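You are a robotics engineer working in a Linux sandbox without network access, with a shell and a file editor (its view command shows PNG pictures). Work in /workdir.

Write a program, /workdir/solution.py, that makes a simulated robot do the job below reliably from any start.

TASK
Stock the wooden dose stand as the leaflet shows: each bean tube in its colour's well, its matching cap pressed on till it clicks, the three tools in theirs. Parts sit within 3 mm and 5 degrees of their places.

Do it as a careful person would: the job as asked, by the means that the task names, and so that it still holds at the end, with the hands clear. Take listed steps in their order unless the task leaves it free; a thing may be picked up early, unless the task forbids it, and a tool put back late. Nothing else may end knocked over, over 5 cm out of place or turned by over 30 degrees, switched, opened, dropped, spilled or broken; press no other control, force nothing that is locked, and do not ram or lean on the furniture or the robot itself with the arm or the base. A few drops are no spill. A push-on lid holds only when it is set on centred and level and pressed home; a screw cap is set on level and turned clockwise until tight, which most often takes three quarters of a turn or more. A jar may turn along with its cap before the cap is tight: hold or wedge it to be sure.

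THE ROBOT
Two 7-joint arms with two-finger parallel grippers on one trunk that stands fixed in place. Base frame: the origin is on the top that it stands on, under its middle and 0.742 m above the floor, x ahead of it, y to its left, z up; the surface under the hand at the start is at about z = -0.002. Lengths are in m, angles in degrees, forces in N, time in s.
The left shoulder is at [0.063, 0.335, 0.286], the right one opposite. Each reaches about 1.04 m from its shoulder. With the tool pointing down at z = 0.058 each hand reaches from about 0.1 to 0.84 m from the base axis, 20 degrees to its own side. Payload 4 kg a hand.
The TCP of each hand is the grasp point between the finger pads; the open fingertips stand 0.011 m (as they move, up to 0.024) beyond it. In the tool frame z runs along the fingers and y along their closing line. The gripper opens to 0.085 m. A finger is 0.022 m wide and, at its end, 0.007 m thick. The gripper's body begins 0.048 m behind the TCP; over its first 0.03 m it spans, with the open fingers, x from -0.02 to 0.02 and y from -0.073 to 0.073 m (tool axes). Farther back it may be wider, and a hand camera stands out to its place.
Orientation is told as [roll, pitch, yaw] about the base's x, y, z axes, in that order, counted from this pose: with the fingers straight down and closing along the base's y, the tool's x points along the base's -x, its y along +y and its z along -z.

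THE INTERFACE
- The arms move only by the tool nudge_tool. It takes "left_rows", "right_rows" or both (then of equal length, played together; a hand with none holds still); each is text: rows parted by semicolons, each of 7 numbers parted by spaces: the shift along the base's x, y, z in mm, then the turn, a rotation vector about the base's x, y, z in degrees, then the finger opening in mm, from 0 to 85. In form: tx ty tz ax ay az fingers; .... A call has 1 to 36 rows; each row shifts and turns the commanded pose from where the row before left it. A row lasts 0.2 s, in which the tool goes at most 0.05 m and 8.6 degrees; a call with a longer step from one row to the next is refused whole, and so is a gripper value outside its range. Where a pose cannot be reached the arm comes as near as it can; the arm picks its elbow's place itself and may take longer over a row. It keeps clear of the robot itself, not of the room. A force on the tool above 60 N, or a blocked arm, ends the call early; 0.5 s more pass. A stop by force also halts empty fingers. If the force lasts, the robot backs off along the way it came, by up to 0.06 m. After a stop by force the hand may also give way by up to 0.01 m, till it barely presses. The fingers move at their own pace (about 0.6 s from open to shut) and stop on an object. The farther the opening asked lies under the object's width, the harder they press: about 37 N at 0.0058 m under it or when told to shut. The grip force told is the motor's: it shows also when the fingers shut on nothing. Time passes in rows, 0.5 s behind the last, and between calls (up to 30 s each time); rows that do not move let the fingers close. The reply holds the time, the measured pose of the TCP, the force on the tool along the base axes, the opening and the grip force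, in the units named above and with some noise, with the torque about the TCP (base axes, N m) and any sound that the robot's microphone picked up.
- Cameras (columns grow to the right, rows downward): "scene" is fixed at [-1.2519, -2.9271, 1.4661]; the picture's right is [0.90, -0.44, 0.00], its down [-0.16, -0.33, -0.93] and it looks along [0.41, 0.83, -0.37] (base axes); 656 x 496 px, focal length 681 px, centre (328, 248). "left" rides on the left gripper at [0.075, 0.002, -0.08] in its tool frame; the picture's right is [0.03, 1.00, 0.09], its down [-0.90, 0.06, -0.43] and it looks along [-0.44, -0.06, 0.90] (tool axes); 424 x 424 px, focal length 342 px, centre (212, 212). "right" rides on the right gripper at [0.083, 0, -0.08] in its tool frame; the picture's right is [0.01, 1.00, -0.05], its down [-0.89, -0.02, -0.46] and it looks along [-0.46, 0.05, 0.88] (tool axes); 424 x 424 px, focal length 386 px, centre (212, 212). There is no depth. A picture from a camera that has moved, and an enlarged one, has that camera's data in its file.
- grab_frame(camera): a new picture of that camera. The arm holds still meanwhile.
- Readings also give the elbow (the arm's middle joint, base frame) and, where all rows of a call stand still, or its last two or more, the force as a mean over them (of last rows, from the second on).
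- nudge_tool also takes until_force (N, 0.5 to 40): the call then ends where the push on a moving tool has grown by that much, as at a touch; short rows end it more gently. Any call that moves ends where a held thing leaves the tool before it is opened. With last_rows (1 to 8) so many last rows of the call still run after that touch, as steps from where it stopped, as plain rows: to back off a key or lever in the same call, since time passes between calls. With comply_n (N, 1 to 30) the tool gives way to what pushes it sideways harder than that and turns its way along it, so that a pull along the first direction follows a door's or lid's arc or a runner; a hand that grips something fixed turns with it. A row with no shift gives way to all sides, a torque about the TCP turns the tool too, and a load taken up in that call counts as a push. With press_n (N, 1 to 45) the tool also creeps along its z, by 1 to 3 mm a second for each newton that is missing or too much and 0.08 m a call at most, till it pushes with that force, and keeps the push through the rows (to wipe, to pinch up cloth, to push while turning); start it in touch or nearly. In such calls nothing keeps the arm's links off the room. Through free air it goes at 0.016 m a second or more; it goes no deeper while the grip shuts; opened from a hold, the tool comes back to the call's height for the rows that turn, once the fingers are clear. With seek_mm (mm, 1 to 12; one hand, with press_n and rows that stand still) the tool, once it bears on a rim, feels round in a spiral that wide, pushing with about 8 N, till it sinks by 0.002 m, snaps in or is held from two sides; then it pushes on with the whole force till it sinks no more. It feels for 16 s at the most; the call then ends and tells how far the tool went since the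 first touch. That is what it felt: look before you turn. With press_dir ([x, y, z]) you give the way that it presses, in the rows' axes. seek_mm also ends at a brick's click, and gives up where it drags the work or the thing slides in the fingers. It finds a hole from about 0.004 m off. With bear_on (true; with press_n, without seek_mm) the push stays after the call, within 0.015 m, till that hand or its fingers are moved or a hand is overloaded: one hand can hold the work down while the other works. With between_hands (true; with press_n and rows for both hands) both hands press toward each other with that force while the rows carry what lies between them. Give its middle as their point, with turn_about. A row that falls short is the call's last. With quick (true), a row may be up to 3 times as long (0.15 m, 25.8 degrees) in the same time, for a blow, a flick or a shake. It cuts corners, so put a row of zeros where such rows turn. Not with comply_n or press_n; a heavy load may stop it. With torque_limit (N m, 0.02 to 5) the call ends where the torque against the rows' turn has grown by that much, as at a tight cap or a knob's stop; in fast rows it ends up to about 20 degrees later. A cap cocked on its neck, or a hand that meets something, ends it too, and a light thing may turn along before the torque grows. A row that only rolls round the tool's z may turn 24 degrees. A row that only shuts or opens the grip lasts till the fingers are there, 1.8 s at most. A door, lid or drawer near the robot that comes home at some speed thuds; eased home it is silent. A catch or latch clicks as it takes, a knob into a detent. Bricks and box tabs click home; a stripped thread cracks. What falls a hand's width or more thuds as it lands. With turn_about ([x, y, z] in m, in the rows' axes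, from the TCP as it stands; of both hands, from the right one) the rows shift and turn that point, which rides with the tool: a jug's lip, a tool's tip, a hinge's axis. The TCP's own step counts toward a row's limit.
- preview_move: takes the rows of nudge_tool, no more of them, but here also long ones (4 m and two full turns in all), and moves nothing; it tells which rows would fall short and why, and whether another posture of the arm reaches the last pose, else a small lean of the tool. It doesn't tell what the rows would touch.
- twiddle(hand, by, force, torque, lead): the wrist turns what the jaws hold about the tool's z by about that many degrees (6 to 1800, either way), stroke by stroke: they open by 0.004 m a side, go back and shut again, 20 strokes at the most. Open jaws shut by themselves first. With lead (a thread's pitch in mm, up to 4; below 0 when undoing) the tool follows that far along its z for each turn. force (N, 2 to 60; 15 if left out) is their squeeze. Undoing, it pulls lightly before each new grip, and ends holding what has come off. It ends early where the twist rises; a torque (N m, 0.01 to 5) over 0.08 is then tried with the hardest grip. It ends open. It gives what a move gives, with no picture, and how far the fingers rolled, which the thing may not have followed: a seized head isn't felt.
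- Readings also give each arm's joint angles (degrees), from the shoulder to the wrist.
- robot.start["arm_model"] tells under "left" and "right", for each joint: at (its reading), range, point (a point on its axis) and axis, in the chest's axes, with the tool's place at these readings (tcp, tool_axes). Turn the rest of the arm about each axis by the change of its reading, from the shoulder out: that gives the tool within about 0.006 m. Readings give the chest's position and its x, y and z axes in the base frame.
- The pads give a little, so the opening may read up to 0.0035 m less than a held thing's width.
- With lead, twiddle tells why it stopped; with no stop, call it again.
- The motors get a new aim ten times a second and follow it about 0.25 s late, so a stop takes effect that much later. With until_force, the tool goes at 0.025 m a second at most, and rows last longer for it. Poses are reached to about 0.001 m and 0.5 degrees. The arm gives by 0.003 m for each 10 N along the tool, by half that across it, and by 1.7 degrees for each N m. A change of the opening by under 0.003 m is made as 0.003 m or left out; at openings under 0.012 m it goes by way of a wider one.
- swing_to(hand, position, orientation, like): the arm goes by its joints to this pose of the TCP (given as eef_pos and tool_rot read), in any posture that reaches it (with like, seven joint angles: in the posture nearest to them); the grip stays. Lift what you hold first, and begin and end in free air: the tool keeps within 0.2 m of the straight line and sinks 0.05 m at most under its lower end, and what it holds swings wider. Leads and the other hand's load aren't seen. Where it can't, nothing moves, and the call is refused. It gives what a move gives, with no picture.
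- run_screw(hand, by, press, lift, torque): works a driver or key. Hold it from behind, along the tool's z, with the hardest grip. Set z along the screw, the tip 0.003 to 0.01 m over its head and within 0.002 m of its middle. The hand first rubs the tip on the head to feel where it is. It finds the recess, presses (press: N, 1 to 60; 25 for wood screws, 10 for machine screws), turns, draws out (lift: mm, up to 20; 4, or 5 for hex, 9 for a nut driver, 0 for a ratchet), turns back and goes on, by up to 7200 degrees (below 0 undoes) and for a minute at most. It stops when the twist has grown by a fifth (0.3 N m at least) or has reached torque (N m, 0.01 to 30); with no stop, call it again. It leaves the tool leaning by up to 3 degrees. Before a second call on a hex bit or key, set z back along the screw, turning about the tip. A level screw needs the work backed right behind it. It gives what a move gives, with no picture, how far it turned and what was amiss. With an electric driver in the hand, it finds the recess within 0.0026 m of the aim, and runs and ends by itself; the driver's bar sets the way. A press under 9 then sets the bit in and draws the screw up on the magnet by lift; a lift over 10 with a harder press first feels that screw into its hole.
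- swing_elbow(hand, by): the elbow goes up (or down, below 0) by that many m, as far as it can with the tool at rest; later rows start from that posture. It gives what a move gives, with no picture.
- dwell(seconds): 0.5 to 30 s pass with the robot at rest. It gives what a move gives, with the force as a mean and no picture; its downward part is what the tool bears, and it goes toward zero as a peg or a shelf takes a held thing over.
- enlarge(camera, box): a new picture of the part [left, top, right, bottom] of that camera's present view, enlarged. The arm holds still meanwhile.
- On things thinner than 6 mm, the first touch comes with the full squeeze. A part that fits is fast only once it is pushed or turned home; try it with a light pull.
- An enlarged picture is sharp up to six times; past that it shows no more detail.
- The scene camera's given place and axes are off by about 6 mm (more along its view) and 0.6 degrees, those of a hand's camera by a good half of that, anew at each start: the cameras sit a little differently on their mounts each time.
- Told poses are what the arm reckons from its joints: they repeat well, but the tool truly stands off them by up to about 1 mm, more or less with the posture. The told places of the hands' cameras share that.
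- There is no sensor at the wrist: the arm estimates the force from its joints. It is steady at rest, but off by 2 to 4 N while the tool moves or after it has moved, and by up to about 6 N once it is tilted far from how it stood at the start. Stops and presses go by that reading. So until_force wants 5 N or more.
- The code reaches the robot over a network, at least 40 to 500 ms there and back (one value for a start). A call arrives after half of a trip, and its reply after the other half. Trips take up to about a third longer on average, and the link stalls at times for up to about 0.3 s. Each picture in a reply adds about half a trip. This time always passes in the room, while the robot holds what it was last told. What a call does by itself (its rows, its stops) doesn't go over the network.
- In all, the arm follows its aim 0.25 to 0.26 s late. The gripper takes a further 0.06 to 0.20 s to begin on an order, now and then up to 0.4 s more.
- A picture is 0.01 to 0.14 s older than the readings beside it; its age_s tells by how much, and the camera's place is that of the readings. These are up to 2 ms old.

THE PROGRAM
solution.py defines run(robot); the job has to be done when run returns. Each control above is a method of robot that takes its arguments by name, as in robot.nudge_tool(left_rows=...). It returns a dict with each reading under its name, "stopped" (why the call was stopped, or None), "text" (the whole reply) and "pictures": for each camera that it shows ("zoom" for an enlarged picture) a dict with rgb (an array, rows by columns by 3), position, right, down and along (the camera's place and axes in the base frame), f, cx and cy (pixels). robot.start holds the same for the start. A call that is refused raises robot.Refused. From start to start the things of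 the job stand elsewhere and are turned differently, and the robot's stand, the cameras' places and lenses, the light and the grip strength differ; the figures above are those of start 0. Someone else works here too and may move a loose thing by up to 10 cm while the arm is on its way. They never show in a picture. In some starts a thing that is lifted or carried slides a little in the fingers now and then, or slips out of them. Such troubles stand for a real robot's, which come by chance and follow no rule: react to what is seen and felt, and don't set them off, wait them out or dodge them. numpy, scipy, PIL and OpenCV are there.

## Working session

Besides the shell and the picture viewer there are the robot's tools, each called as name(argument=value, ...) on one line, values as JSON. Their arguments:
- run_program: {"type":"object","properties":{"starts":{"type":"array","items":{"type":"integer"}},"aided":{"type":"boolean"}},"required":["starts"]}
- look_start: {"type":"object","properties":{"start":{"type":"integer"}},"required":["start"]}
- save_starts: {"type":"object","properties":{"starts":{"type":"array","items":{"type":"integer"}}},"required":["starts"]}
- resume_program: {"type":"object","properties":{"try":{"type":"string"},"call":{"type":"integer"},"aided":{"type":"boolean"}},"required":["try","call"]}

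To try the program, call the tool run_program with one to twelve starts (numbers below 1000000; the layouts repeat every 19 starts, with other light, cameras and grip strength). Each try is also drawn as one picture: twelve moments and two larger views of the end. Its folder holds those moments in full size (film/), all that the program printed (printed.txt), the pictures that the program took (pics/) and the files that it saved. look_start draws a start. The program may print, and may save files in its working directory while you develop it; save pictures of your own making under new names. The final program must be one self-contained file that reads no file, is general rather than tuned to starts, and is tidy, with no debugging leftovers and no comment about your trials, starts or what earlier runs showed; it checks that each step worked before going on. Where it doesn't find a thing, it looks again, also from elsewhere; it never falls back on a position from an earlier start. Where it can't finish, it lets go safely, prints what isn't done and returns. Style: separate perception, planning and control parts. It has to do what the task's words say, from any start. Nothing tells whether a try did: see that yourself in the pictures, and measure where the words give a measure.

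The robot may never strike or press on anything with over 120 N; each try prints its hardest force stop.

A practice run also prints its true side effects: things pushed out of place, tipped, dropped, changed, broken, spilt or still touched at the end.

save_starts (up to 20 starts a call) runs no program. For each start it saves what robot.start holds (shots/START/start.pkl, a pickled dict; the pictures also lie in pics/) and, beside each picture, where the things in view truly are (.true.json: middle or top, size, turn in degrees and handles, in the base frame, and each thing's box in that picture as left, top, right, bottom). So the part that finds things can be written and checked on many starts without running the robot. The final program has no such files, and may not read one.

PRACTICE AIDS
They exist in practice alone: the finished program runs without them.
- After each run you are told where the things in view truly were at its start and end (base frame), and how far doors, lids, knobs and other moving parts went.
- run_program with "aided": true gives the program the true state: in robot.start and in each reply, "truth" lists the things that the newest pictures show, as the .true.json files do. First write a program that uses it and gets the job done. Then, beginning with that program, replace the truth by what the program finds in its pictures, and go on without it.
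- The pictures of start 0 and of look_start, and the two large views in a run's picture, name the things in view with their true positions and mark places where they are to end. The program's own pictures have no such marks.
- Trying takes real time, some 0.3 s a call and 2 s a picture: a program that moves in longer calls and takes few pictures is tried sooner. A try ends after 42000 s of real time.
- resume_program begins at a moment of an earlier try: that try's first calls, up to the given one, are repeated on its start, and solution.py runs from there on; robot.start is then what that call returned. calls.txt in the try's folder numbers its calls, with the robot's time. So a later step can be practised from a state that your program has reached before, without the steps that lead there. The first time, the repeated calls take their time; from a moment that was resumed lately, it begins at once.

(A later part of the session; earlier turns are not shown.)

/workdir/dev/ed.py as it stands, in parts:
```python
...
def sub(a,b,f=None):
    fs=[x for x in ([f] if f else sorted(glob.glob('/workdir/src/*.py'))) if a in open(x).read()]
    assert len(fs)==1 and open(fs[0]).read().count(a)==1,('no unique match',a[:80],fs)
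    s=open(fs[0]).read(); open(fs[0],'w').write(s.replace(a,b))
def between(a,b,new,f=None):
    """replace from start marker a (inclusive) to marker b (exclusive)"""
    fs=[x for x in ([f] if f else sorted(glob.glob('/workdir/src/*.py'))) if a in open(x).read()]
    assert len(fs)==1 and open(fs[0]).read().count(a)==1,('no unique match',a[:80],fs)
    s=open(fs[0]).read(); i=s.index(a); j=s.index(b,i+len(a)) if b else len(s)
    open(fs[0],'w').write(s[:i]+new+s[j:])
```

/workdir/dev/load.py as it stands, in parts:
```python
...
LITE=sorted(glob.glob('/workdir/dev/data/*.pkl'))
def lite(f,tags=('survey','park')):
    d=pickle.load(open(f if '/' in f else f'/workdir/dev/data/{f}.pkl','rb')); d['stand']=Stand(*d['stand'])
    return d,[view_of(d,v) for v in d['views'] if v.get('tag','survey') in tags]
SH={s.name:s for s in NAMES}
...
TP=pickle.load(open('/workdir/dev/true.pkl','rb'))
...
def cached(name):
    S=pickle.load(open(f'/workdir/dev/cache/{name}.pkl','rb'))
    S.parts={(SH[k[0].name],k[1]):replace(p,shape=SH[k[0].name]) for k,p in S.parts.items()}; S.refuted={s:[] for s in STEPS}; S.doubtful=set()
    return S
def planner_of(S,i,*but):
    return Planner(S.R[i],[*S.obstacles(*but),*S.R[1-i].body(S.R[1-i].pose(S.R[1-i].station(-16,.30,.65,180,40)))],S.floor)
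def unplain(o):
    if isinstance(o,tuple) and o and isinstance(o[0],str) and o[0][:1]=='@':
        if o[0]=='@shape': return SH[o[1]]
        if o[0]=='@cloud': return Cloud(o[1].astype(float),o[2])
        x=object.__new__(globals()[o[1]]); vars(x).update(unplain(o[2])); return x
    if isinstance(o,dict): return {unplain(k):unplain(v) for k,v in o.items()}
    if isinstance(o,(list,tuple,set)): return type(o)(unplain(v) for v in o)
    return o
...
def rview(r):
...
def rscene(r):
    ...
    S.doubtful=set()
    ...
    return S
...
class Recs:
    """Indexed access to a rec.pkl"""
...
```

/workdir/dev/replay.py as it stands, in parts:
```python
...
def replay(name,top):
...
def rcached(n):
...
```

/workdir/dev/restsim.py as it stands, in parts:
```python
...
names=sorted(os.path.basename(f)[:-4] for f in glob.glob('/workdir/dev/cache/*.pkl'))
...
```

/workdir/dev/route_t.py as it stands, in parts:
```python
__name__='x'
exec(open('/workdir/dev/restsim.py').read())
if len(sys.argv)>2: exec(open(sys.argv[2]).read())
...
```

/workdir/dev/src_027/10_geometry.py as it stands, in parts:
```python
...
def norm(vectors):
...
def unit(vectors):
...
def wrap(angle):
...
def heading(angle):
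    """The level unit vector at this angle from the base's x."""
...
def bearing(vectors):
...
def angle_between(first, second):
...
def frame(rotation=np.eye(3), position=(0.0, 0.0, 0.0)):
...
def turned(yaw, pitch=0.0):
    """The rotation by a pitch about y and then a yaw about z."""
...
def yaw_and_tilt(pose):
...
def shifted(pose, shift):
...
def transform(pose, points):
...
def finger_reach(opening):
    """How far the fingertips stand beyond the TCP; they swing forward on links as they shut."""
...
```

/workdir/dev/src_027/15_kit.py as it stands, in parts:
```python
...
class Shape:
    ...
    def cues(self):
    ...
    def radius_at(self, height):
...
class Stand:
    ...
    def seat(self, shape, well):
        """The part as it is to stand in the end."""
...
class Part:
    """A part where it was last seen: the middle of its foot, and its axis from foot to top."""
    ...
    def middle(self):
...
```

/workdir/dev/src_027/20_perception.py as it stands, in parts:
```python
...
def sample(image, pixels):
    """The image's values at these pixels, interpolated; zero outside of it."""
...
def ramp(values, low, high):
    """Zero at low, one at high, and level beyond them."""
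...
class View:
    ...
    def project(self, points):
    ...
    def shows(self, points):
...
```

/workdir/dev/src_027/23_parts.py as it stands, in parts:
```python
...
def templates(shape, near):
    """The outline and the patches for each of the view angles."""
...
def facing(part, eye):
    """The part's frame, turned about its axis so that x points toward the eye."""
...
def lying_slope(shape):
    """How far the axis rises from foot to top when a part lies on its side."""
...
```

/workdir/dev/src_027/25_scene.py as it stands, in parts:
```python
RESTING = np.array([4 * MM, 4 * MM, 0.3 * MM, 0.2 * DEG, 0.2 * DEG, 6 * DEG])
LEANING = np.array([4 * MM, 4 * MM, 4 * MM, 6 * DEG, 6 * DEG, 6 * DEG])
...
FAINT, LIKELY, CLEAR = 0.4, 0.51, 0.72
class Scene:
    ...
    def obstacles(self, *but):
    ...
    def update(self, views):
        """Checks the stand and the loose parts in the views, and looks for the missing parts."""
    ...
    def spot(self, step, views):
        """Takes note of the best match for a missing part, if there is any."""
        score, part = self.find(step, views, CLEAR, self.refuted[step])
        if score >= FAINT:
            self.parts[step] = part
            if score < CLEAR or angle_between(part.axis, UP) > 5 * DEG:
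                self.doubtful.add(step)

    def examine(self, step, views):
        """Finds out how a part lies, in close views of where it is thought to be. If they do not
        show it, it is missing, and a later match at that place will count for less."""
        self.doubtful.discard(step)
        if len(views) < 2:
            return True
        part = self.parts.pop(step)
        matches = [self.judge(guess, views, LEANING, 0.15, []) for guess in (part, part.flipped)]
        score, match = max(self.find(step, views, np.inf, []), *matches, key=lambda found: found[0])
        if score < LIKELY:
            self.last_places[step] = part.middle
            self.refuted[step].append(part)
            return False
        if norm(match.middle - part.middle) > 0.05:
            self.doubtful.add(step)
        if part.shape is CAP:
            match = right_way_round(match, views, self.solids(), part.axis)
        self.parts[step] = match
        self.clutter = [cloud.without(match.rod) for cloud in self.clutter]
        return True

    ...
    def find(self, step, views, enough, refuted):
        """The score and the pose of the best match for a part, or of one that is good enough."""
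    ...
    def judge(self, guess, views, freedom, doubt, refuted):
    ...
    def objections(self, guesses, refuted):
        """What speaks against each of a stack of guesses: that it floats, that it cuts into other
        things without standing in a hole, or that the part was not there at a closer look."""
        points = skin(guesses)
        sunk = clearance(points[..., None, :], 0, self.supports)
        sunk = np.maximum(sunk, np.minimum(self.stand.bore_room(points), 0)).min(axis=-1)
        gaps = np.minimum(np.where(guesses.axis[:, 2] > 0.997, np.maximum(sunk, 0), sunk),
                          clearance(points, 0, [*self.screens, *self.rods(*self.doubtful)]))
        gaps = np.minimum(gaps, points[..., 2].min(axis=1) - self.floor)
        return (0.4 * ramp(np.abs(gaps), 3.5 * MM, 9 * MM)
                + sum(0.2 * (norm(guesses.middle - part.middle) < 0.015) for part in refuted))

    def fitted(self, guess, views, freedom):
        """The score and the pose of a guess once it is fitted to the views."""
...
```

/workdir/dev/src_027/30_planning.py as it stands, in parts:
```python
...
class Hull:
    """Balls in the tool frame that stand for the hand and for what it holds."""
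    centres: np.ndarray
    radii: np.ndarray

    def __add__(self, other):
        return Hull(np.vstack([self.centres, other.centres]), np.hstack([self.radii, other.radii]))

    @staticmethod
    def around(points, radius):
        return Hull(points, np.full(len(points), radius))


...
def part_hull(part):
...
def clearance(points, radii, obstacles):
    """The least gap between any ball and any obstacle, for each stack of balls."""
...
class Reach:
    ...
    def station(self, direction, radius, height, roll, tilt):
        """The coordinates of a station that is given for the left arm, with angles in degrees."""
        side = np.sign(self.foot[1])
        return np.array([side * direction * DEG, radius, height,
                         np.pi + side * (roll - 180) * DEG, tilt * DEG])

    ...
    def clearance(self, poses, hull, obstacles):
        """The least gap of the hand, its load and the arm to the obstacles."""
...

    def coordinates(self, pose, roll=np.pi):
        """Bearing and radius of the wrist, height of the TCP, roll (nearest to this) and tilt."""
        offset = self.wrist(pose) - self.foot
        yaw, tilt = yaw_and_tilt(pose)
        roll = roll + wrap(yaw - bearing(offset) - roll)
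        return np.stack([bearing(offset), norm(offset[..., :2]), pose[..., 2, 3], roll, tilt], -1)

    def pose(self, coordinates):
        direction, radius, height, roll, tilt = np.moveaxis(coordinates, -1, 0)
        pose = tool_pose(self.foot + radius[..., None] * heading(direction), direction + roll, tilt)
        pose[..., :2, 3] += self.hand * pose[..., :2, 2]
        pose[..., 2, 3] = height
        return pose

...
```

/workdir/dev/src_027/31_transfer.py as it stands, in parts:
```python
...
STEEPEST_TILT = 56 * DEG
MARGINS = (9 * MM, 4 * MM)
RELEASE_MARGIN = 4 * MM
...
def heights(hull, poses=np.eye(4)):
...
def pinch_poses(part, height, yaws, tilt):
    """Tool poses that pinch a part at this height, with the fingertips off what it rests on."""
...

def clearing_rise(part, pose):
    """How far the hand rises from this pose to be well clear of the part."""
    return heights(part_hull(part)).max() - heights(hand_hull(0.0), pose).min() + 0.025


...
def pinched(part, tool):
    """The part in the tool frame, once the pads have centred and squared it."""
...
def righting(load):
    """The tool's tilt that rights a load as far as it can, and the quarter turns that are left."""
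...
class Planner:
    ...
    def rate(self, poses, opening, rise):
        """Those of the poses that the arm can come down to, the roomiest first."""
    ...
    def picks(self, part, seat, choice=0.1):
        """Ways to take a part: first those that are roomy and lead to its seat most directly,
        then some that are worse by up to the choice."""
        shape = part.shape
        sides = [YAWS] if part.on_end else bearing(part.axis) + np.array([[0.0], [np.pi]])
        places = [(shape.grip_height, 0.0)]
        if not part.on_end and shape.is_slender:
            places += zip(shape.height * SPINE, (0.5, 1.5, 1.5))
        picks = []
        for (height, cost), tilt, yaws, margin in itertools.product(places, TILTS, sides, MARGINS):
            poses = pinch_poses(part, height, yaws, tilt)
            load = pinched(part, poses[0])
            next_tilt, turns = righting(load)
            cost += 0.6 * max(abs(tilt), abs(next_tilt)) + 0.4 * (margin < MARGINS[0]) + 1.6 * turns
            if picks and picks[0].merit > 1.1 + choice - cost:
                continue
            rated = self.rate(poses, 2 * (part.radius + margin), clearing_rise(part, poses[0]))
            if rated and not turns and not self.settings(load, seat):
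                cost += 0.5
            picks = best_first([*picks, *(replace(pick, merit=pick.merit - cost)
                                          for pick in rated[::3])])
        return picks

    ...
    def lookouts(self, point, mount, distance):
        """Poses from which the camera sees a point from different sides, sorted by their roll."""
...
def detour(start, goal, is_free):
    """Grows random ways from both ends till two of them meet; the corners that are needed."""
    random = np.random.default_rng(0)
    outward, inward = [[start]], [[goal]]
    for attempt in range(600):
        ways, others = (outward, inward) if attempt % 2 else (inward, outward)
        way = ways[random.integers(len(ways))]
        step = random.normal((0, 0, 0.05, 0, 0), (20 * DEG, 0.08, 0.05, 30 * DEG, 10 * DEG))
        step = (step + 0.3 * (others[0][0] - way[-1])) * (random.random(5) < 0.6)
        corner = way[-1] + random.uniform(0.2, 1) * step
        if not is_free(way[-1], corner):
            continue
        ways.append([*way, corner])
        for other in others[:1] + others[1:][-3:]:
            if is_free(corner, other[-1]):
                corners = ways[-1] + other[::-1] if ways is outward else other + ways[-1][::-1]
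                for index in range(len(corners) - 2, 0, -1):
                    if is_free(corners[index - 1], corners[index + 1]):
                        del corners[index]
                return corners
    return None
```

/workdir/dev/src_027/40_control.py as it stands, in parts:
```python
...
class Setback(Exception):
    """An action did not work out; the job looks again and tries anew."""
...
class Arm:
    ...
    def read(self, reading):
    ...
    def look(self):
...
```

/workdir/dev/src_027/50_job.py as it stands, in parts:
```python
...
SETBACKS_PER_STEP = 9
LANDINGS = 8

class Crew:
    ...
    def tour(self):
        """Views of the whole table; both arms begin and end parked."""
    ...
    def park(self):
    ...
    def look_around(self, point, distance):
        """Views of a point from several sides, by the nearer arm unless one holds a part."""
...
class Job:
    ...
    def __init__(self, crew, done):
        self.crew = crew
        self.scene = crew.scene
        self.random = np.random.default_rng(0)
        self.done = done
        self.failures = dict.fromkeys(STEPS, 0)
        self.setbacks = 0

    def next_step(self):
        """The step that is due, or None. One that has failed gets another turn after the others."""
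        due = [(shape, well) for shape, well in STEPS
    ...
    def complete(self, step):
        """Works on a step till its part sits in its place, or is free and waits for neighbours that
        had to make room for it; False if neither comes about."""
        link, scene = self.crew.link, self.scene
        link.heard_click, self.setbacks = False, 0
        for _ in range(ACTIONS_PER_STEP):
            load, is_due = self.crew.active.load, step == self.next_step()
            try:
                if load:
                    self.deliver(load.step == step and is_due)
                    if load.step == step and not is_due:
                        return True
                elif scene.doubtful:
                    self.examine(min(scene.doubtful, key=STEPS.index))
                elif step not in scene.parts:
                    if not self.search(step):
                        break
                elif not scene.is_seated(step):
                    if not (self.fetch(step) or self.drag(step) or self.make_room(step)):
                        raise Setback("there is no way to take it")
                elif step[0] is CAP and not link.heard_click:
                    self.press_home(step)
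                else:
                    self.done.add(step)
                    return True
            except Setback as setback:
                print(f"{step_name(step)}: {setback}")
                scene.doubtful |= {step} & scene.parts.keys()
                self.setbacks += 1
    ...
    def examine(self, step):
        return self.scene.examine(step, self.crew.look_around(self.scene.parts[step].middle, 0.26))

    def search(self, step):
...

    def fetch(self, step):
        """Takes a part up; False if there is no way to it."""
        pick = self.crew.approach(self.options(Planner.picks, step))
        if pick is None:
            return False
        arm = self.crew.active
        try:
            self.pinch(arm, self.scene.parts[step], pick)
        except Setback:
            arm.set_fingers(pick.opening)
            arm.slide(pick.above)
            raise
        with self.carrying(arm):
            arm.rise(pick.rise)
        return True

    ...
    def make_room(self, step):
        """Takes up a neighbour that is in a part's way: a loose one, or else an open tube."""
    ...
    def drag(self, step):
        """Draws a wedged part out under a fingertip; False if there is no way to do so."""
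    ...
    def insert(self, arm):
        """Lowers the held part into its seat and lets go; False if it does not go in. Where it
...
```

```bash
cd /workdir && sh dev/build.sh; cat dev/restsim.py; sed -n '/^def turned/,/^def shifted/p;/^def tool_pose/,/^class /p' src/10_geometry.py | head -90
```

```text
exec(open('/workdir/dev/load.py').read())
import collections
names=sorted(os.path.basename(f)[:-4] for f in glob.glob('/workdir/dev/cache/*.pkl'))
def case(seed):
    rng=np.random.default_rng(seed); S=cached(names[seed%len(names)]); k=rng.integers(17); st=STEPS[k]
    for s in STEPS[:k]: S.parts[s]=S.stand.seat(*s)
    p=S.parts.pop(st); seat=S.stand.seat(*st); sh=st[0]; obs=S.obstacles()
    gap=lambda q:clearance(np.vstack([part_hull(q).centres,q.middle]),0,obs)
    while 1:
        m=p.foot+(seat.foot-p.foot)*max(rng.uniform(-0.3,1),0)+rng.normal(0,0.04,3); m[2]=S.floor
        for b in S.supports:
            if b.distance(m+0.005*UP)<0: m[2]=b.pose[2,3]
        att=rng.choice(['up','down','lie']) if sh is CAP else rng.choice(['down','lie','lie']) if sh is FUNNEL else 'lie'
        sl=lying_slope(sh); yaw=rng.uniform(0,7)
        ax={'up':UP,'down':-UP,'lie':turned(yaw,np.pi/2-sl)[:,2]}[att]
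        q=replace(p,axis=ax,foot=m-ax*sh.height/2*p.scale); q=replace(q,foot=q.foot+(m[2]+0.0003-part_hull(q).centres[:,2].min())*UP)
        if gap(q)<0 or m[0]<0: continue
        if att=='lie' and sh is not FUNNEL:
            for _ in range(int(rng.exponential(0.02 if sh is BRUSH else 0.07)/0.002)):
                r=replace(q,foot=q.foot+0.002*heading(yaw+np.pi/2))
                if gap(r)<0 or r.middle[0]<0 or (m[2]>S.floor and clearance((r.middle*(1,1,0)+(m[2]-0.002)*UP)[None],0,S.supports)>0): break
                q=r
        S.parts[st]=q
        return S,q,seat,att,m[2]>S.floor
def first(S,q,seat,plan):
    opts=sorted([(c.merit,i,n,c) for i in (0,1) for n,c in enumerate(plan(planner_of(S,i,q.step),q,seat))],key=lambda o:-o[0])
    return opts[0] if opts else None
if __name__=='__main__':
    C=collections.Counter(); t0=time.time(); seeds=[int(x) for x in sys.argv[2].split(',')] if len(sys.argv)>2 else range(2000)
    for seed in seeds[int(sys.argv[1])::2]:
        if time.time()-t0>400: break
        S,q,seat,att,on=case(seed); o=first(S,q,seat,Planner.picks); kind='pick'
        if not o: o=first(S,q,seat,Planner.drags); kind='drag'
        if not o:
            loose=[s for s,n in S.parts.items() if s!=q.step and not S.is_seated(s) and q.rod.distance(part_hull(n).centres).min()<0.06]
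            for s in loose: S.parts.pop(s)
            o=loose and (first(S,q,seat,Planner.picks) or first(S,q,seat,Planner.drags)); kind='clear' if o else 'NONE'
        C[q.shape.name,kind]+=1
        if not o:
            obs=S.obstacles(q.step); g=[b.distance(part_hull(q).centres).min() for b in obs]; j=int(np.argmin(g))
            nm='stand' if j==0 else 'holder' if j==1 else 'leaflet' if obs[j] in S.leaflets else 'post' if obs[j] in S.posts else type(obs[j]).__name__
            print(seed,q.shape.name,att,'on' if on else '',q.middle.round(2),'yaw %.0f'%(bearing(q.axis)/DEG),nm,'%.0f'%(g[j]/MM),flush=True)
    print(sorted(C.items()))
def turned(yaw, pitch=0.0):
    """The rotation by a pitch about y and then a yaw about z."""
    yaw, pitch = np.broadcast_arrays(yaw, pitch)
    angles = np.stack([pitch, yaw], axis=-1).reshape(-1, 2)
    return Rotation.from_euler("yz", angles).as_matrix().reshape(yaw.shape + (3, 3))


def tool_pose(position, yaw, tilt=0.0):
def tool_pose(position, yaw, tilt=0.0):
    """A tool pose with a level closing line; the camera looks along the heading of the yaw."""
    """A tool pose with a level closing line; the camera looks along the heading of the yaw."""
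    return frame(turned(yaw, tilt) @ FINGERS_DOWN, position)
    return frame(turned(yaw, tilt) @ FINGERS_DOWN, position)




def yaw_and_tilt(pose):
def yaw_and_tilt(pose):
    yaw = bearing(pose[..., :3, 1]) - np.pi / 2
    yaw = bearing(pose[..., :3, 1]) - np.pi / 2
    fingers = pose[..., :3, 2]
    fingers = pose[..., :3, 2]
    return yaw, np.arctan2(-dot(fingers, heading(yaw)), -fingers[..., 2])
    return yaw, np.arctan2(-dot(fingers, heading(yaw)), -fingers[..., 2])




def shifted(pose, shift):
def shifted(pose, shift):
    return frame(position=shift) @ pose


def pivoted(turn, pivot, shift=0.0):
    """The motion that turns about a point and then shifts."""
    return frame(turn, pivot - turn @ pivot + shift)


def transform(pose, points):
    return points @ np.swapaxes(pose[..., :3, :3], -1, -2) + pose[..., None, :3, 3]


def rotation_between(start, end):
    """The rotation vector, in base axes, that turns one pose into the other."""
    return Rotation.from_matrix(end[:3, :3] @ start[:3, :3].T).as_rotvec()


@dataclass(eq=False)
class Rod:
```

```bash
cd /workdir && cat dev/ed.py; grep -n "yaw_and_tilt\|pinch_poses\|\.coordinates\|station(" src/*.py | cut -c1-150; grep -n "yaw_and_tilt" dev/*.py | cut -d: -f1 | uniq; sed -n '/^def finger_reach/,/^class /p' src/*.py | head -40; ls dev/cache; cat dev/two.sh
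```

```text
import glob
def sub(a,b,f=None):
    fs=[x for x in ([f] if f else sorted(glob.glob('/workdir/src/*.py'))) if a in open(x).read()]
    assert len(fs)==1 and open(fs[0]).read().count(a)==1,('no unique match',a[:80],fs)
    s=open(fs[0]).read(); open(fs[0],'w').write(s.replace(a,b))
def between(a,b,new,f=None):
    """replace from start marker a (inclusive) to marker b (exclusive)"""
    fs=[x for x in ([f] if f else sorted(glob.glob('/workdir/src/*.py'))) if a in open(x).read()]
    assert len(fs)==1 and open(fs[0]).read().count(a)==1,('no unique match',a[:80],fs)
    s=open(fs[0]).read(); i=s.index(a); j=s.index(b,i+len(a)) if b else len(s)
    open(fs[0],'w').write(s[:i]+new+s[j:])
src/10_geometry.py:99:def yaw_and_tilt(pose):
src/30_planning.py:88:    def station(self, direction, radius, height, roll, tilt):
src/30_planning.py:165:        yaw, tilt = yaw_and_tilt(pose)
src/31_transfer.py:33:def pinch_poses(part, height, yaws, tilt):
src/31_transfer.py:114:        roll = self.reach.coordinates(poses[usable])[:, 3]
src/31_transfer.py:130:            poses = pinch_poses(part, height, yaws, tilt)
src/31_transfer.py:216:        return sorted(chosen, key=lambda pose: self.reach.coordinates(pose)[3])
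src/40_control.py:62:        return self.reach.coordinates(self.aim, roll)
src/50_job.py:32:            arm.follow(arm.reach.sweep([arm.coordinates, arm.reach.station(*READY)]))
src/50_job.py:33:            self.fly(arm, arm.reach.station(*PARK))
src/50_job.py:58:        arm.travel([arm.coordinates, goal])
src/50_job.py:65:                self.fly(arm, arm.reach.station(*station))
src/50_job.py:67:            self.fly(arm, arm.reach.station(*PARK))
src/50_job.py:75:            self.fly(arm, arm.reach.coordinates(pose))
src/50_job.py:79:        self.fly(arm, arm.reach.coordinates(shifted(touch, 0.18 * UP)))
src/50_job.py:86:        self.fly(arm, arm.reach.station(*PARK))
src/50_job.py:91:        parked = other.body(other.pose(other.station(*PARK)))
src/50_job.py:98:        corners = self.planner(arm).route(arm.coordinates, arm.reach.coordinates(pose), hulls)
src/50_job.py:109:        return self.go(self.active, reach.pose(reach.station(*PARK)))
src/50_job.py:115:            turn = abs(arm.reach.coordinates(contact.pose)[3] - arm.coordinates[3])
src/50_job.py:337:        part = follow_load(part, view, scene.stand, yaw_and_tilt(arm.pose)[0], on_rim)
dev/close.py
dev/inhand.py
dev/mksights.py
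dev/phys_run.py
dev/plan2.py
dev/plantest.py
dev/prof.py
dev/slide_t.py
dev/wrap.py
def finger_reach(opening):
    """How far the fingertips stand beyond the TCP; they swing forward on links as they shut."""
    return np.sqrt(0.0571 ** 2 - (opening / 2 - 0.0049) ** 2) - 0.0327


def finger_blocks(opening):
    """The pads, finger ends and links of both fingers, in the tool frame."""
    tip, pad = finger_reach(opening), opening / 2
    knuckle, root = np.array([0, pad + 0.031, tip - 0.045]), np.array([0, 0.070, -0.070])
    link = unit(root - knuckle)
    link_pose = frame(np.column_stack([[1, 0, 0], link, np.cross([1, 0, 0], link)]), knuckle)
    blocks = []
    for side in (frame(), frame(turned(np.pi))):
        blocks += [
            Block(side, (-0.011, pad, tip - 0.007), (0.011, pad + 0.0075, tip)),
            Block(side, (-0.0115, pad, tip - 0.040), (0.0115, pad + 0.0145, tip - 0.007)),
            Block(side, (-0.018, pad, tip - 0.060), (0.018, pad + 0.013, tip - 0.039)),
            Block(side, (-0.0135, pad, tip - 0.055), (0.0135, pad + 0.027, tip - 0.041)),
            Block(side @ link_pose, (-0.0135, 0, -0.014), (0.0135, norm(root - knuckle), 0)),
        ]
    return blocks


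# ==================================================================================================
# The kit, at its nominal size; the true size is measured on the stand
# ==================================================================================================

# The materials that parts are known by, the most telling first, and how much of each shows well.
CUE_LEVELS = dict(label=0.5, plastic=0.85, black=0.9, beans=0.85, wood=0.5, metal=0.95)


@dataclass(frozen=True)
class Shape:
009_0.pkl
009_11.pkl
009_12.pkl
009_14.pkl
009_16.pkl
009_4.pkl
009_5.pkl
009_6.pkl
013_0.pkl
014_20.pkl
014_21.pkl
014_28.pkl
014_32.pkl
014_33.pkl
014_34.pkl
r029_158.pkl
r029_162.pkl
(timeout 560 python3 $1 0 $2 > /tmp/o1 2>&1 & timeout 560 python3 $1 1 $2 > /tmp/o2 2>&1; wait; cat /tmp/o1 /tmp/o2)
```

```bash
cd /workdir && cat > /tmp/e.py <<'E'
import sys; sys.path.insert(0,'/workdir/dev')
from ed import *
between('def turned(yaw, pitch=0.0):','def shifted(','''def turned(yaw, pitch=0.0, bank=0.0):
    """The rotation by a pitch about y, then a bank about x and then a yaw about z."""
    angles = np.stack(np.broadcast_arrays(pitch, bank, yaw), axis=-1)
    return Rotation.from_euler("yxz", angles.reshape(-1, 3)).as_matrix().reshape(*angles.shape, 3)


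def tool_pose(position, yaw, tilt=0.0, bank=0.0):
    """A tool pose whose camera looks along the yaw; its closing line is level unless it banks."""
    return frame(turned(yaw, tilt, bank) @ FINGERS_DOWN, position)


def tool_angles(pose):
    """The yaw, the tilt and the bank of a tool pose."""
    return (bearing(pose[..., :3, 1]) - np.pi / 2, np.arctan2(pose[..., 2, 0], -pose[..., 2, 2]),
            np.arcsin(pose[..., 2, 1]))


''')
sub('''np.pi + side * (roll - 180) * DEG, tilt * DEG])''','''np.pi + side * (roll - 180) * DEG, tilt * DEG, 0.0])''')
between('    def coordinates(self, pose, roll=np.pi):','        pose[..., :2, 3] += self.hand','''    def coordinates(self, pose, roll=np.pi):
        """The wrist's bearing and radius, and the tool's height, roll (near this), tilt and bank."""
        offset = (self.wrist(pose) - self.foot)[..., :2]
        yaw, tilt, bank = tool_angles(pose)
        roll = roll + wrap(yaw - bearing(offset) - roll)
        return np.stack([bearing(offset), norm(offset), pose[..., 2, 3], roll, tilt, bank], -1)

    def pose(self, coordinates):
        direction, radius, height, roll, tilt, bank = np.moveaxis(coordinates, -1, 0)
        wrist = self.foot + radius[..., None] * heading(direction)
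        pose = tool_pose(wrist, direction + roll, tilt, bank)
''')
sub('''        step = random.normal((0, 0, 0.05, 0, 0), (20 * DEG, 0.08, 0.05, 30 * DEG, 10 * DEG))
        step = (step + 0.3 * (others[0][0] - way[-1])) * (random.random(5) < 0.6)''','''        step = random.normal((0, 0, 0.05, 0, 0, 0), (20 * DEG, 0.08, 0.05, 30 * DEG, 10 * DEG, 0))
        step = (step + 0.3 * (others[0][0] - way[-1])) * (random.random(len(step)) < 0.6)''')
sub('yaw_and_tilt(arm.pose)[0]','tool_angles(arm.pose)[0]')
between('def pinch_poses(','def clearing_rise','''def pinch_poses(part, height, yaws, tilt, bank, opening):
    """Tool poses that pinch a part at this height, with the fingertips off what it rests on. They
    bank about the part's axis."""
    banking = Rotation.from_rotvec(bank * part.axis).as_matrix()
    rotations = banking @ tool_pose(part.foot, yaws, tilt)[..., :3, :3]
    tips = part.at(height) + part.shape.grip_depth * rotations[..., 2]
    corners = tips[..., 2] - np.abs(rotations[..., 2, :2]) @ (0.011, opening / 2 + 0.007)
    missing = np.maximum(heights(part_hull(part)).min() + 2 * MM - corners, 0)
    tips += missing[..., None] * banking[:, 2] / banking[2, 2]
    return frame(rotations, tips - finger_reach(2 * part.radius) * rotations[..., 2])


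def straddles(part):
    """The banks and openings with which the fingers may come down round a part, and their cost. Over
    a lying part they may bank as far as still lets them reach past its axis."""
    for margin, cost in MARGINS:
        span = part.radius + margin
        yield 0.0, 2 * span, cost
        if not part.on_end:
            radius = part.scale * part.shape.radius_at(part.shape.grip_height)
            bank = np.arcsin((radius - 5 * MM) / (1.3 * span + 7 * MM))
            for side in (-1, 1) if bank > 5 * DEG else ():
                yield side * bank, 2 * (span / np.cos(bank) + 4 * MM * np.tan(bank)), cost + 0.5


''')
sub('MARGINS = (9 * MM, 4 * MM)','MARGINS = ((9 * MM, 0.0), (4 * MM, 0.4))')
between('        for (height, cost), tilt, yaws, margin in itertools','            if rated and not turns','''        for (height, place_cost), tilt, yaws, (bank, opening, cost) in itertools.product(
                places, TILTS, sides, straddles(part)):
            poses = pinch_poses(part, height, yaws, tilt, bank, opening)
            load = pinched(part, poses[0])
            next_tilt, turns = righting(load)
            cost += place_cost + 0.6 * max(abs(tilt), abs(next_tilt)) + 1.6 * turns
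            if picks and picks[0].merit > 1.1 + choice - cost:
                continue
            rated = self.rate(poses, opening, clearing_rise(part, poses[0]))
''')
E
cp dev/restsim.py /tmp/restsim_old.py
sed -i "s#glob.glob('/workdir/dev/cache/\*.pkl')#glob.glob('/workdir/dev/cache/0*.pkl')#" dev/restsim.py
cat > dev/topsim.py <<'E'
# lying funnels / tubes up to 10 cm from their first places
exec(open('/workdir/dev/restsim.py').read().split("if __name__")[0])
def case(seed):
    rng=np.random.default_rng(seed); S=cached(names[seed%len(names)]); k=14 if seed%4<2 else rng.choice([0,1,2,3,4,10,11,15,16]); st=STEPS[k]
    for s in STEPS[:k]: S.parts[s]=S.stand.seat(*s)
    p=S.parts.pop(st); seat=S.stand.seat(*st); sh=st[0]; obs=S.obstacles()
    while 1:
        m=p.foot+rng.uniform(0.02,0.1)*heading(rng.uniform(0,7)); m[2]=S.floor; ax=turned(rng.uniform(0,7),np.pi/2-lying_slope(sh))[:,2]
        q=replace(p,axis=ax,foot=m-ax*sh.height/2*p.scale); q=replace(q,foot=q.foot+(m[2]+0.0003-part_hull(q).centres[:,2].min())*UP)
        if clearance(np.vstack([part_hull(q).centres,q.middle]),0,obs)>0: S.parts[st]=q; return S,q,seat,'lie',False
exec("if __name__"+open('/workdir/dev/restsim.py').read().split("if __name__")[1].replace('range(2000)','range(600)'))
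E
sh dev/two.sh dev/topsim.py | grep "^\[" ; python3 /tmp/e.py; sed -i 's/yaw_and_tilt/tool_angles/g' dev/wrap.py;  sh dev/two.sh dev/topsim.py
```

```text
[(('brush', 'NONE'), 1), (('brush', 'drag'), 2), (('brush', 'pick'), 12), (('funnel', 'NONE'), 10), (('funnel', 'drag'), 46), (('funnel', 'pick'), 90), (('mister', 'NONE'), 1), (('mister', 'drag'), 3), (('mister', 'pick'), 8), (('tube', 'clear'), 2), (('tube', 'drag'), 11), (('tube', 'pick'), 106)]
[(('brush', 'NONE'), 1), (('brush', 'drag'), 1), (('brush', 'pick'), 8), (('funnel', 'NONE'), 4), (('funnel', 'drag'), 41), (('funnel', 'pick'), 65), (('mister', 'drag'), 2), (('mister', 'pick'), 15), (('tube', 'NONE'), 2), (('tube', 'clear'), 2), (('tube', 'drag'), 14), (('tube', 'pick'), 65)]
Still running in the background as job /tmp/bash_jobs.1000/1d870c52c1aa (pid 785).
```

```bash
tail -n +3 /tmp/bash_jobs.1000/1d870c52c1aa/stdout; cat /tmp/bash_jobs.1000/1d870c52c1aa/stderr
```

```text
134 brush lie  [0.48 0.22 0.01] yaw 21 leaflet 0
360 funnel lie  [0.68 0.16 0.02] yaw -1 Block 0
[(('brush', 'NONE'), 1), (('brush', 'drag'), 2), (('brush', 'pick'), 11), (('funnel', 'NONE'), 1), (('funnel', 'drag'), 14), (('funnel', 'pick'), 105), (('mister', 'drag'), 4), (('mister', 'pick'), 5), (('tube', 'drag'), 3), (('tube', 'pick'), 93)]
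257 funnel lie  [0.65 0.14 0.01] yaw -139 Block 1
263 brush lie  [0.55 0.15 0.01] yaw 9 holder 5
439 tube lie  [0.49 0.16 0.01] yaw -179 holder 1
[(('brush', 'NONE'), 1), (('brush', 'drag'), 1), (('brush', 'pick'), 8), (('funnel', 'NONE'), 1), (('funnel', 'drag'), 20), (('funnel', 'pick'), 89), (('mister', 'drag'), 2), (('mister', 'pick'), 15), (('tube', 'NONE'), 1), (('tube', 'clear'), 1), (('tube', 'drag'), 5), (('tube', 'pick'), 76)]
```

```bash
cd /workdir; grep -c "def straddles" src/31_transfer.py; grep -c "def refute" src/25_scene.py; cat > /tmp/e2.py <<'E'
import sys; sys.path.insert(0,'/workdir/dev')
from ed import *
between('    def examine(self, step, views):','        if norm(match.middle - part.middle) > 0.05','''    def refute(self, part):
        """Takes a part for missing; a later match at the same place will count for less."""
        self.parts.pop(part.step, None)
        self.last_places[part.step] = part.middle
        self.refuted[part.step].append(part)

    def examine(self, step, views):
        """Finds out how a part lies, in close views of where it is thought to be; False if they
        do not show it."""
        self.doubtful.discard(step)
        if len(views) < 2:
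            return True
        part = self.parts.pop(step)
        matches = [self.judge(guess, views, LEANING, 0.15, []) for guess in (part, part.flipped)]
        score, match = max(self.find(step, views, np.inf, []), *matches, key=lambda found: found[0])
        if score < LIKELY:
            self.refute(part)
            return False
''')
sub('''        things without standing in a hole, or that the part was not there at a closer look."""''','''        things without standing in a hole, that it may owe its edges to the robot's own feet, or
        that the part has proved not to be there."""''')
sub('''        return (0.4 * ramp(np.abs(gaps), 3.5 * MM, 9 * MM)
''','''        beside = clearance(guesses.middle[:, None], guesses.radius, self.posts)
        return (0.4 * ramp(np.abs(gaps), 3.5 * MM, 9 * MM) + 0.3 * ramp(beside, 2 * MM, -3 * MM)
''')
sub('''                    if not (self.fetch(step) or self.drag(step) or self.make_room(step)):
                        raise Setback("there is no way to take it")
''','''                    self.take(step)
''')
sub('''        self.setbacks = 0

''','''        self.setbacks = 0
        self.misses = 0

''')
sub('link.heard_click, self.setbacks = False, 0','link.heard_click, self.setbacks, self.misses = False, 0, 0')
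sub('''    def fetch(self, step):
''','''    def take(self, step):
        """Takes a part up, or frees it. A match that eludes the fingers again and again may be a
        false one, and is weighed against the rest of the table."""
        self.misses += 1
        if self.misses % (MISSES_PER_MATCH + 1) == 0 and self.crew.park():
            self.scene.refute(self.scene.parts[step])
            self.scene.update(self.crew.tour())
        elif self.fetch(step) or self.drag(step) or self.make_room(step):
            self.misses = 0
        else:
            raise Setback("there is no way to take it")

    def fetch(self, step):
''')
sub('LANDINGS = 8','MISSES_PER_MATCH = 3\nLANDINGS = 8')
sub('''        return self.scene.examine(step, self.crew.look_around(self.scene.parts[step].middle, 0.26))
''','''        """Looks at a part from as near as the arms can come; False if it is not there."""
        views = []
        for distance in (0.26, 0.4, 0.55):
            if len(views) < 2:
                views += self.crew.look_around(self.scene.parts[step].middle, distance)
        return self.scene.examine(step, views)
''')
E
python3 /tmp/e2.py; cat > /tmp/t3.py <<'E'
exec(open('/workdir/dev/replay.py').read())
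S,V,F=rcached('029_158'); st=(MISTER,7); bad=S.parts.pop(st); S.doubtful=set(); W=[V(i) for i in range(22)]
print('false',S.fitted(bad,W,RESTING)[0],S.objections(bad[None],[]))
for d in (.26,.4,.55): print(d,[len(planner_of(S,i).lookouts(bad.middle,MOUNT[h],d)) for i,h in enumerate(HANDS)])
t=time.time(); s,p=S.find(st,W,CLEAR,[]); print(s,p.middle,p.axis,time.time()-t)
s2,p2=S.find(st,W,CLEAR,[p,p]); print(s2,p2.middle,p2.axis)
S,V,F=rcached('029_162'); st=(FUNNEL,9)
for s in STEPS[:14]: S.parts[s]=S.stand.seat(*s)
S.doubtful=set(); print(S.examine(st,[V(i) for i in range(87,91)])); p=S.parts[st]; print(p.middle,p.axis)
for i in (0,1): print([(round(c.merit,2),(np.array(tool_angles(c.pose))/DEG).round().tolist(),round(c.opening,3)) for c in planner_of(S,i,st).picks(p,S.stand.seat(*st))])
E
python3 /tmp/t3.py
```

```text
1
0
false 0.8638200390350433 [0.37857063]
0.26 [0, 0]
0.4 [4, 4]
0.55 [4, 3]
0.8149077980295291 [ 0.32826828  0.01838304 -0.0011073 ] [0.20770904 0.16443122 0.9642714 ] 14.337732553482056
0.6483737626362605 [0.71000486 0.43119855 0.00408299] [-0.16307751  0.98660789  0.00325465]
True
[0.29717889 0.39305513 0.015894  ] [-0.90157149 -0.27182025  0.3365748 ]
[(np.float64(-1.91), [-171.0, -13.0, -21.0], np.float64(0.073)), (np.float64(-1.96), [9.0, 13.0, 21.0], np.float64(0.073)), (np.float64(-2.01), [-171.0, -25.0, -21.0], np.float64(0.073)), (np.float64(-2.02), [-172.0, -14.0, -24.0], np.float64(0.065)), (np.float64(-2.07), [9.0, 25.0, 21.0], np.float64(0.073)), (np.float64(-2.07), [8.0, 14.0, 24.0], np.float64(0.065)), (np.float64(-2.11), [-172.0, -2.0, -24.0], np.float64(0.065)), (np.float64(-2.15), [-172.0, -26.0, -24.0], np.float64(0.065)), (np.float64(-2.16), [8.0, 2.0, 24.0], np.float64(0.065)), (np.float64(-2.16), [-171.0, -37.0, -21.0], np.float64(0.073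)), (np.float64(-2.21), [8.0, 26.0, 24.0], np.float64(0.065)), (np.float64(-2.23), [-171.0, -1.0, -21.0], np.float64(0.073)), (np.float64(-2.24), [9.0, 37.0, 21.0], np.float64(0.073)), (np.float64(-2.28), [9.0, 1.0, 21.0], np.float64(0.073))]
[(np.float64(-1.92), [-171.0, -13.0, -21.0], np.float64(0.073)), (np.float64(-1.95), [9.0, 13.0, 21.0], np.float64(0.073)), (np.float64(-1.96), [-172.0, -2.0, -24.0], np.float64(0.065)), (np.float64(-1.98), [8.0, 2.0, 24.0], np.float64(0.065)), (np.float64(-2.04), [-172.0, -14.0, -24.0], np.float64(0.065)), (np.float64(-2.05), [-171.0, -1.0, -21.0], np.float64(0.073)), (np.float64(-2.06), [8.0, 14.0, 24.0], np.float64(0.065)), (np.float64(-2.07), [9.0, 1.0, 21.0], np.float64(0.073)), (np.float64(-2.16), [-171.0, 11.0, -21.0], np.float64(0.073)), (np.float64(-2.18), [9.0, -11.0, 21.0], np.float64(0.073)), (np.float64(-2.18), [-172.0, 10.0, -24.0], np.float64(0.065)), (np.float64(-2.2), [8.0, -10.0, 24.0], np.float64(0.065))]
```

```bash
cd /workdir; cat > /tmp/e3.py <<'E'
import sys; sys.path.insert(0,'/workdir/dev')
from ed import *
sub('''        """Takes note of the best match for a missing part, if there is any."""
        score, part = self.find(step, views, CLEAR, self.refuted[step])
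''','''        """Takes note of the best match for a missing part, if there is any. A part that has not
        gone astray yet most likely stands upright, so then a faint match of that kind will do."""
        enough = CLEAR if step in self.last_places else FAINT
        score, part = self.find(step, views, enough, self.refuted[step])
''')
sub('''        return (0.4 * ramp(np.abs(gaps), 3.5 * MM, 9 * MM) + 0.3 * ramp(beside, 2 * MM, -3 * MM)
''','''        return (np.interp(gaps / MM, (-20, -9, -3.5, 3.5, 9), (1.2, 0.4, 0, 0, 0.4))
                + 0.3 * ramp(beside, 2 * MM, -3 * MM)
''')
E
grep -q "gone astray" src/25_scene.py || python3 /tmp/e3.py; cat > /tmp/t3.py <<'E'
exec(open('/workdir/dev/replay.py').read())
if sys.argv[1]=='0':
    S,V,F=rcached('029_158'); st=(MISTER,7); bad=S.parts.pop(st); S.doubtful=set(); W=[V(i) for i in range(22)]
    s,p=S.find(st,W,FAINT,[]); print('first',round(s,2),p.middle.round(3),p.axis.round(2))
    s,p=S.find(st,W,CLEAR,[]); print('full',round(s,2),p.middle.round(3),p.axis.round(2))
    s,q=S.find(st,W[:14],CLEAR,[]); print('tour',round(s,2),q.middle.round(3),q.axis.round(2))
    s,q=S.find(st,W,FAINT,[p]*3); print('second upright',round(s,2),q.middle.round(3),q.axis.round(2))
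    for s in STEPS[:16]: S.parts[s]=S.stand.seat(*s)
    W=[V(i) for i in range(len(F)-4,len(F))]; s,q=S.find(st,W,np.inf,[]); print('at stand',round(s,2),q.middle.round(3),q.axis.round(2))
else:
    S,V,F=rcached('029_162'); S.doubtful=set()
    for st in TOOL_STEPS+[(CAP,6),(TUBE,6)]:
        p=S.parts.pop(st)
        for a in (22,87):
            s,q=S.find(st,[V(i) for i in range(a,a+4)],np.inf,[p]*5); print(st[0].name,a,round(s,2),q.middle.round(3),q.axis.round(2))
        S.parts[st]=p
E
sh dev/two.sh /tmp/t3.py
```

```text
first 0.62 [0.392 0.388 0.041] [-0. -0.  1.]
full 0.65 [0.71  0.431 0.004] [-0.16  0.99  0.  ]
tour 0.65 [0.71  0.431 0.004] [-0.16  0.99  0.  ]
second upright 0.62 [0.392 0.388 0.041] [-0. -0.  1.]
at stand 0.52 [0.292 0.132 0.044] [ 0.1  -0.99  0.  ]
funnel 22 0.31 [0.412 0.318 0.038] [-0.14  0.93  0.33]
funnel 87 0.79 [0.297 0.393 0.016] [-0.9  -0.27  0.34]
brush 22 0.15 [0.48  0.289 0.028] [-0.23  0.97  0.02]
brush 87 0.0 [ 0.315 -0.042  0.064] [0. 0. 1.]
mister 22 0.49 [0.585 0.474 0.006] [ 1.   -0.01 -0.  ]
mister 87 0.54 [0.131 0.439 0.006] [-0.97 -0.24  0.  ]
cap 22 0.25 [0.501 0.468 0.015] [ 0.06 -0.83 -0.55]
cap 87 0.27 [0.284 0.382 0.006] [ 0. -0. -1.]
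tube 22 0.26 [0.585 0.452 0.011] [-0.97 -0.22  0.01]
tube 87 0.24 [0.135 0.442 0.011] [-0.98 -0.2   0.  ]
```

```bash
cd /workdir && grep -n -A8 "def shade" src/20_perception.py; ls runs/*/rec.pkl | wc -l; cat > /tmp/t4.py <<'E'
exec(open('/workdir/dev/replay.py').read())
def shades(v,p):
    g=p[None]; toward=v.eye-g.middle; near=np.median(norm(toward))<0.28
    index=np.abs(angle_between(g.axis,toward)[:,None]-VIEW_ANGLES).argmin(axis=1); sp=templates(p.shape,near)[2][index]
    P=transform(facing(g,v.eye),sp[:,p.shape.cues.index('metal')]*p.scale)[0]; ok=v.shows(P)
    return sample(v.shade,v.project(P))[ok]
def rep(tag,W,p):
    s=[shades(v,p) for v in W if v.shows(p.middle)]
    if not s: return
    s=np.concatenate(s); print(tag,p.shape.name,'az%.1f'%p.axis[2],len(s),np.percentile(s,(10,25,50)).round(2),[round(float(ramp(s,a,a+.2).mean()),2) for a in (.2,.3,.4)])
if sys.argv[1]=='0':
    S,V,F=rcached('029_158'); st=(MISTER,7); bad=S.parts.pop(st); W=[V(i) for i in range(22)]
    mk=lambda m,a:replace(bad,axis=unit(np.array(a)),foot=np.array(m)-unit(np.array(a))*.039)
    rep('FALSE',W,bad); rep('FALSE',W,mk([.71,.4312,.004],[-.163,.987,0])); rep('true',W,mk([.392,.388,.041],[0,0,1.]))
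    rep('FALSE',[V(i) for i in range(len(F)-4,len(F))],mk([.292,.132,.044],[.1,-.99,0]))
    S,V,F=rcached('029_162'); rep('FALSE',[V(i) for i in range(22,26)],mk([.585,.474,.006],[1,-.01,0])); rep('FALSE',[V(i) for i in range(87,91)],mk([.131,.439,.006],[-.97,-.24,0]))
    for f in LITE[::2]:
        d,W=lite(f)
        for k,pos in TP[f].items():
            if k[0] in ('mister','funnel','brush'): rep(os.path.basename(f),W,Part(SH[k[0]],d['stand'].scale,pos,UP,k[1]))
else:
    for f in sorted(glob.glob('/workdir/runs/*/rec.pkl')):
        n=f.split('/')[-2].replace('start',''); R=Recs(n); seen=set()
        for i in range(4,len(R)):
            o,tag,st=R.I[i]
            if st and st[1]>=7 and tag.endswith('fetch') and not R.I[i-1][1].endswith('fetch') and st[1] not in seen:
                p=rscene(R[i]).parts.get(unplain(st))
                if p and p.axis[2]<.9: rep(n,[rview(r) for r in R[i-4:i+1]],p); seen.add(st[1])
E
sh dev/two.sh /tmp/t4.py
```

```text
53:    def shade(self):
54-        """The brightness of each pixel against that of the bright things around it."""
55-        grey = self.smooth.mean(axis=-1)
56-        size = 0.15 * self.focal / max(self.eye[2] - 0.05, 0.15)
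57-        around = ndimage.percentile_filter(grey[6::12, 6::12], 80, size=int(size / 12))
58-        return grey / (cv2.resize(blur(around, 1), grey.shape[::-1]) + 1)
59-
60-    @cached_property
61-    def gradients(self):
30
FALSE mister az0.0 65 [0.15 0.22 0.29] [0.48, 0.19, 0.04]
FALSE mister az0.0 30 [0.22 0.34 0.42] [0.81, 0.58, 0.29]
true mister az1.0 69 [0.5  0.58 0.65] [0.96, 0.95, 0.87]
FALSE mister az0.0 40 [0.32 0.35 0.39] [0.82, 0.55, 0.34]
FALSE mister az0.0 26 [0.26 0.39 0.47] [0.83, 0.68, 0.46]
FALSE mister az0.0 18 [0.46 0.55 0.7 ] [1.0, 0.94, 0.81]
009_0.pkl mister az1.0 80 [0.5  0.55 0.63] [1.0, 0.99, 0.87]
009_0.pkl brush az1.0 70 [0.52 0.6  0.65] [1.0, 0.98, 0.91]
009_0.pkl funnel az1.0 44 [0.42 0.47 0.58] [0.97, 0.87, 0.69]
009_12.pkl mister az1.0 79 [0.48 0.53 0.57] [0.99, 0.96, 0.78]
009_12.pkl brush az1.0 70 [0.48 0.56 0.7 ] [1.0, 0.95, 0.83]
009_12.pkl funnel az1.0 40 [0.48 0.56 0.69] [0.98, 0.94, 0.84]
009_16.pkl mister az1.0 80 [0.46 0.55 0.65] [0.99, 0.94, 0.83]
009_16.pkl brush az1.0 70 [0.44 0.6  0.69] [0.98, 0.91, 0.82]
009_16.pkl funnel az1.0 40 [0.45 0.51 0.67] [0.99, 0.92, 0.76]
009_5.pkl mister az1.0 50 [0.5  0.53 0.59] [1.0, 0.98, 0.82]
009_5.pkl brush az1.0 40 [0.47 0.6  0.72] [0.97, 0.92, 0.86]
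009_5.pkl funnel az1.0 40 [0.35 0.47 0.63] [0.94, 0.84, 0.72]
013_0.pkl mister az1.0 60 [0.39 0.43 0.53] [0.99, 0.84, 0.56]
013_0.pkl brush az1.0 50 [0.45 0.5  0.59] [0.99, 0.93, 0.75]
013_0.pkl funnel az1.0 34 [0.33 0.38 0.45] [0.9, 0.66, 0.35]
014_21.pkl mister az1.0 50 [0.53 0.56 0.6 ] [0.99, 0.96, 0.86]
014_21.pkl brush az1.0 50 [0.29 0.36 0.62] [0.88, 0.73, 0.64]
014_21.pkl funnel az1.0 50 [0.39 0.5  0.58] [0.98, 0.89, 0.71]
014_32.pkl mister az1.0 70 [0.51 0.54 0.61] [1.0, 0.99, 0.86]
014_32.pkl brush az1.0 50 [0.59 0.64 0.68] [1.0, 0.99, 0.96]
014_32.pkl funnel az1.0 40 [0.46 0.51 0.63] [0.98, 0.93, 0.79]
014_34.pkl mister az1.0 50 [0.52 0.56 0.6 ] [1.0, 1.0, 0.88]
014_34.pkl brush az1.0 50 [0.45 0.49 0.58] [1.0, 0.93, 0.72]
014_34.pkl funnel az1.0 140 [0.45 0.52 0.63] [0.98, 0.92, 0.78]
016_20 brush az0.0 50 [0.12 0.14 0.23] [0.34, 0.22, 0.2]
016_21 mister az0.0 50 [0.69 0.74 0.81] [1.0, 1.0, 1.0]
018_45 brush az-0.0 50 [0.63 0.77 0.93] [0.99, 0.98, 0.98]
018_45 mister az0.0 47 [0.66 0.89 1.03] [1.0, 0.99, 0.97]
018_46 brush az0.0 50 [0.6  0.68 0.77] [1.0, 1.0, 0.98]
018_46 mister az0.0 50 [0.64 0.75 0.83] [1.0, 1.0, 0.98]
018_47 brush az0.0 50 [0.55 0.61 0.73] [1.0, 0.99, 0.92]
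018_47 mister az0.0 10 [0.18 0.23 0.25] [0.3, 0.05, 0.0]
018_48 brush az0.0 50 [0.66 0.72 0.89] [0.99, 0.98, 0.98]
019_49 brush az0.0 50 [0.56 0.61 0.82] [0.97, 0.94, 0.9]
019_51 funnel az0.3 50 [0.65 0.72 0.84] [0.99, 0.97, 0.96]
023_55 funnel az0.3 50 [0.36 0.44 0.53] [0.94, 0.82, 0.59]
023_56 mister az-0.0 50 [0.62 0.68 0.73] [1.0, 1.0, 0.99]
023_59 funnel az0.3 50 [0.42 0.5  0.56] [0.98, 0.9, 0.7]
023_70 brush az0.0 50 [0.69 0.77 0.85] [1.0, 1.0, 0.99]
023_73 mister az0.0 50 [0.68 0.78 0.85] [0.98, 0.98, 0.98]
024_76 brush az-0.2 50 [0.4  0.51 0.79] [0.98, 0.9, 0.78]
024_77 mister az-0.0 50 [0.6  0.65 0.78] [1.0, 1.0, 0.98]
024_81 brush az0.0 50 [0.26 0.39 0.67] [0.84, 0.73, 0.65]
```

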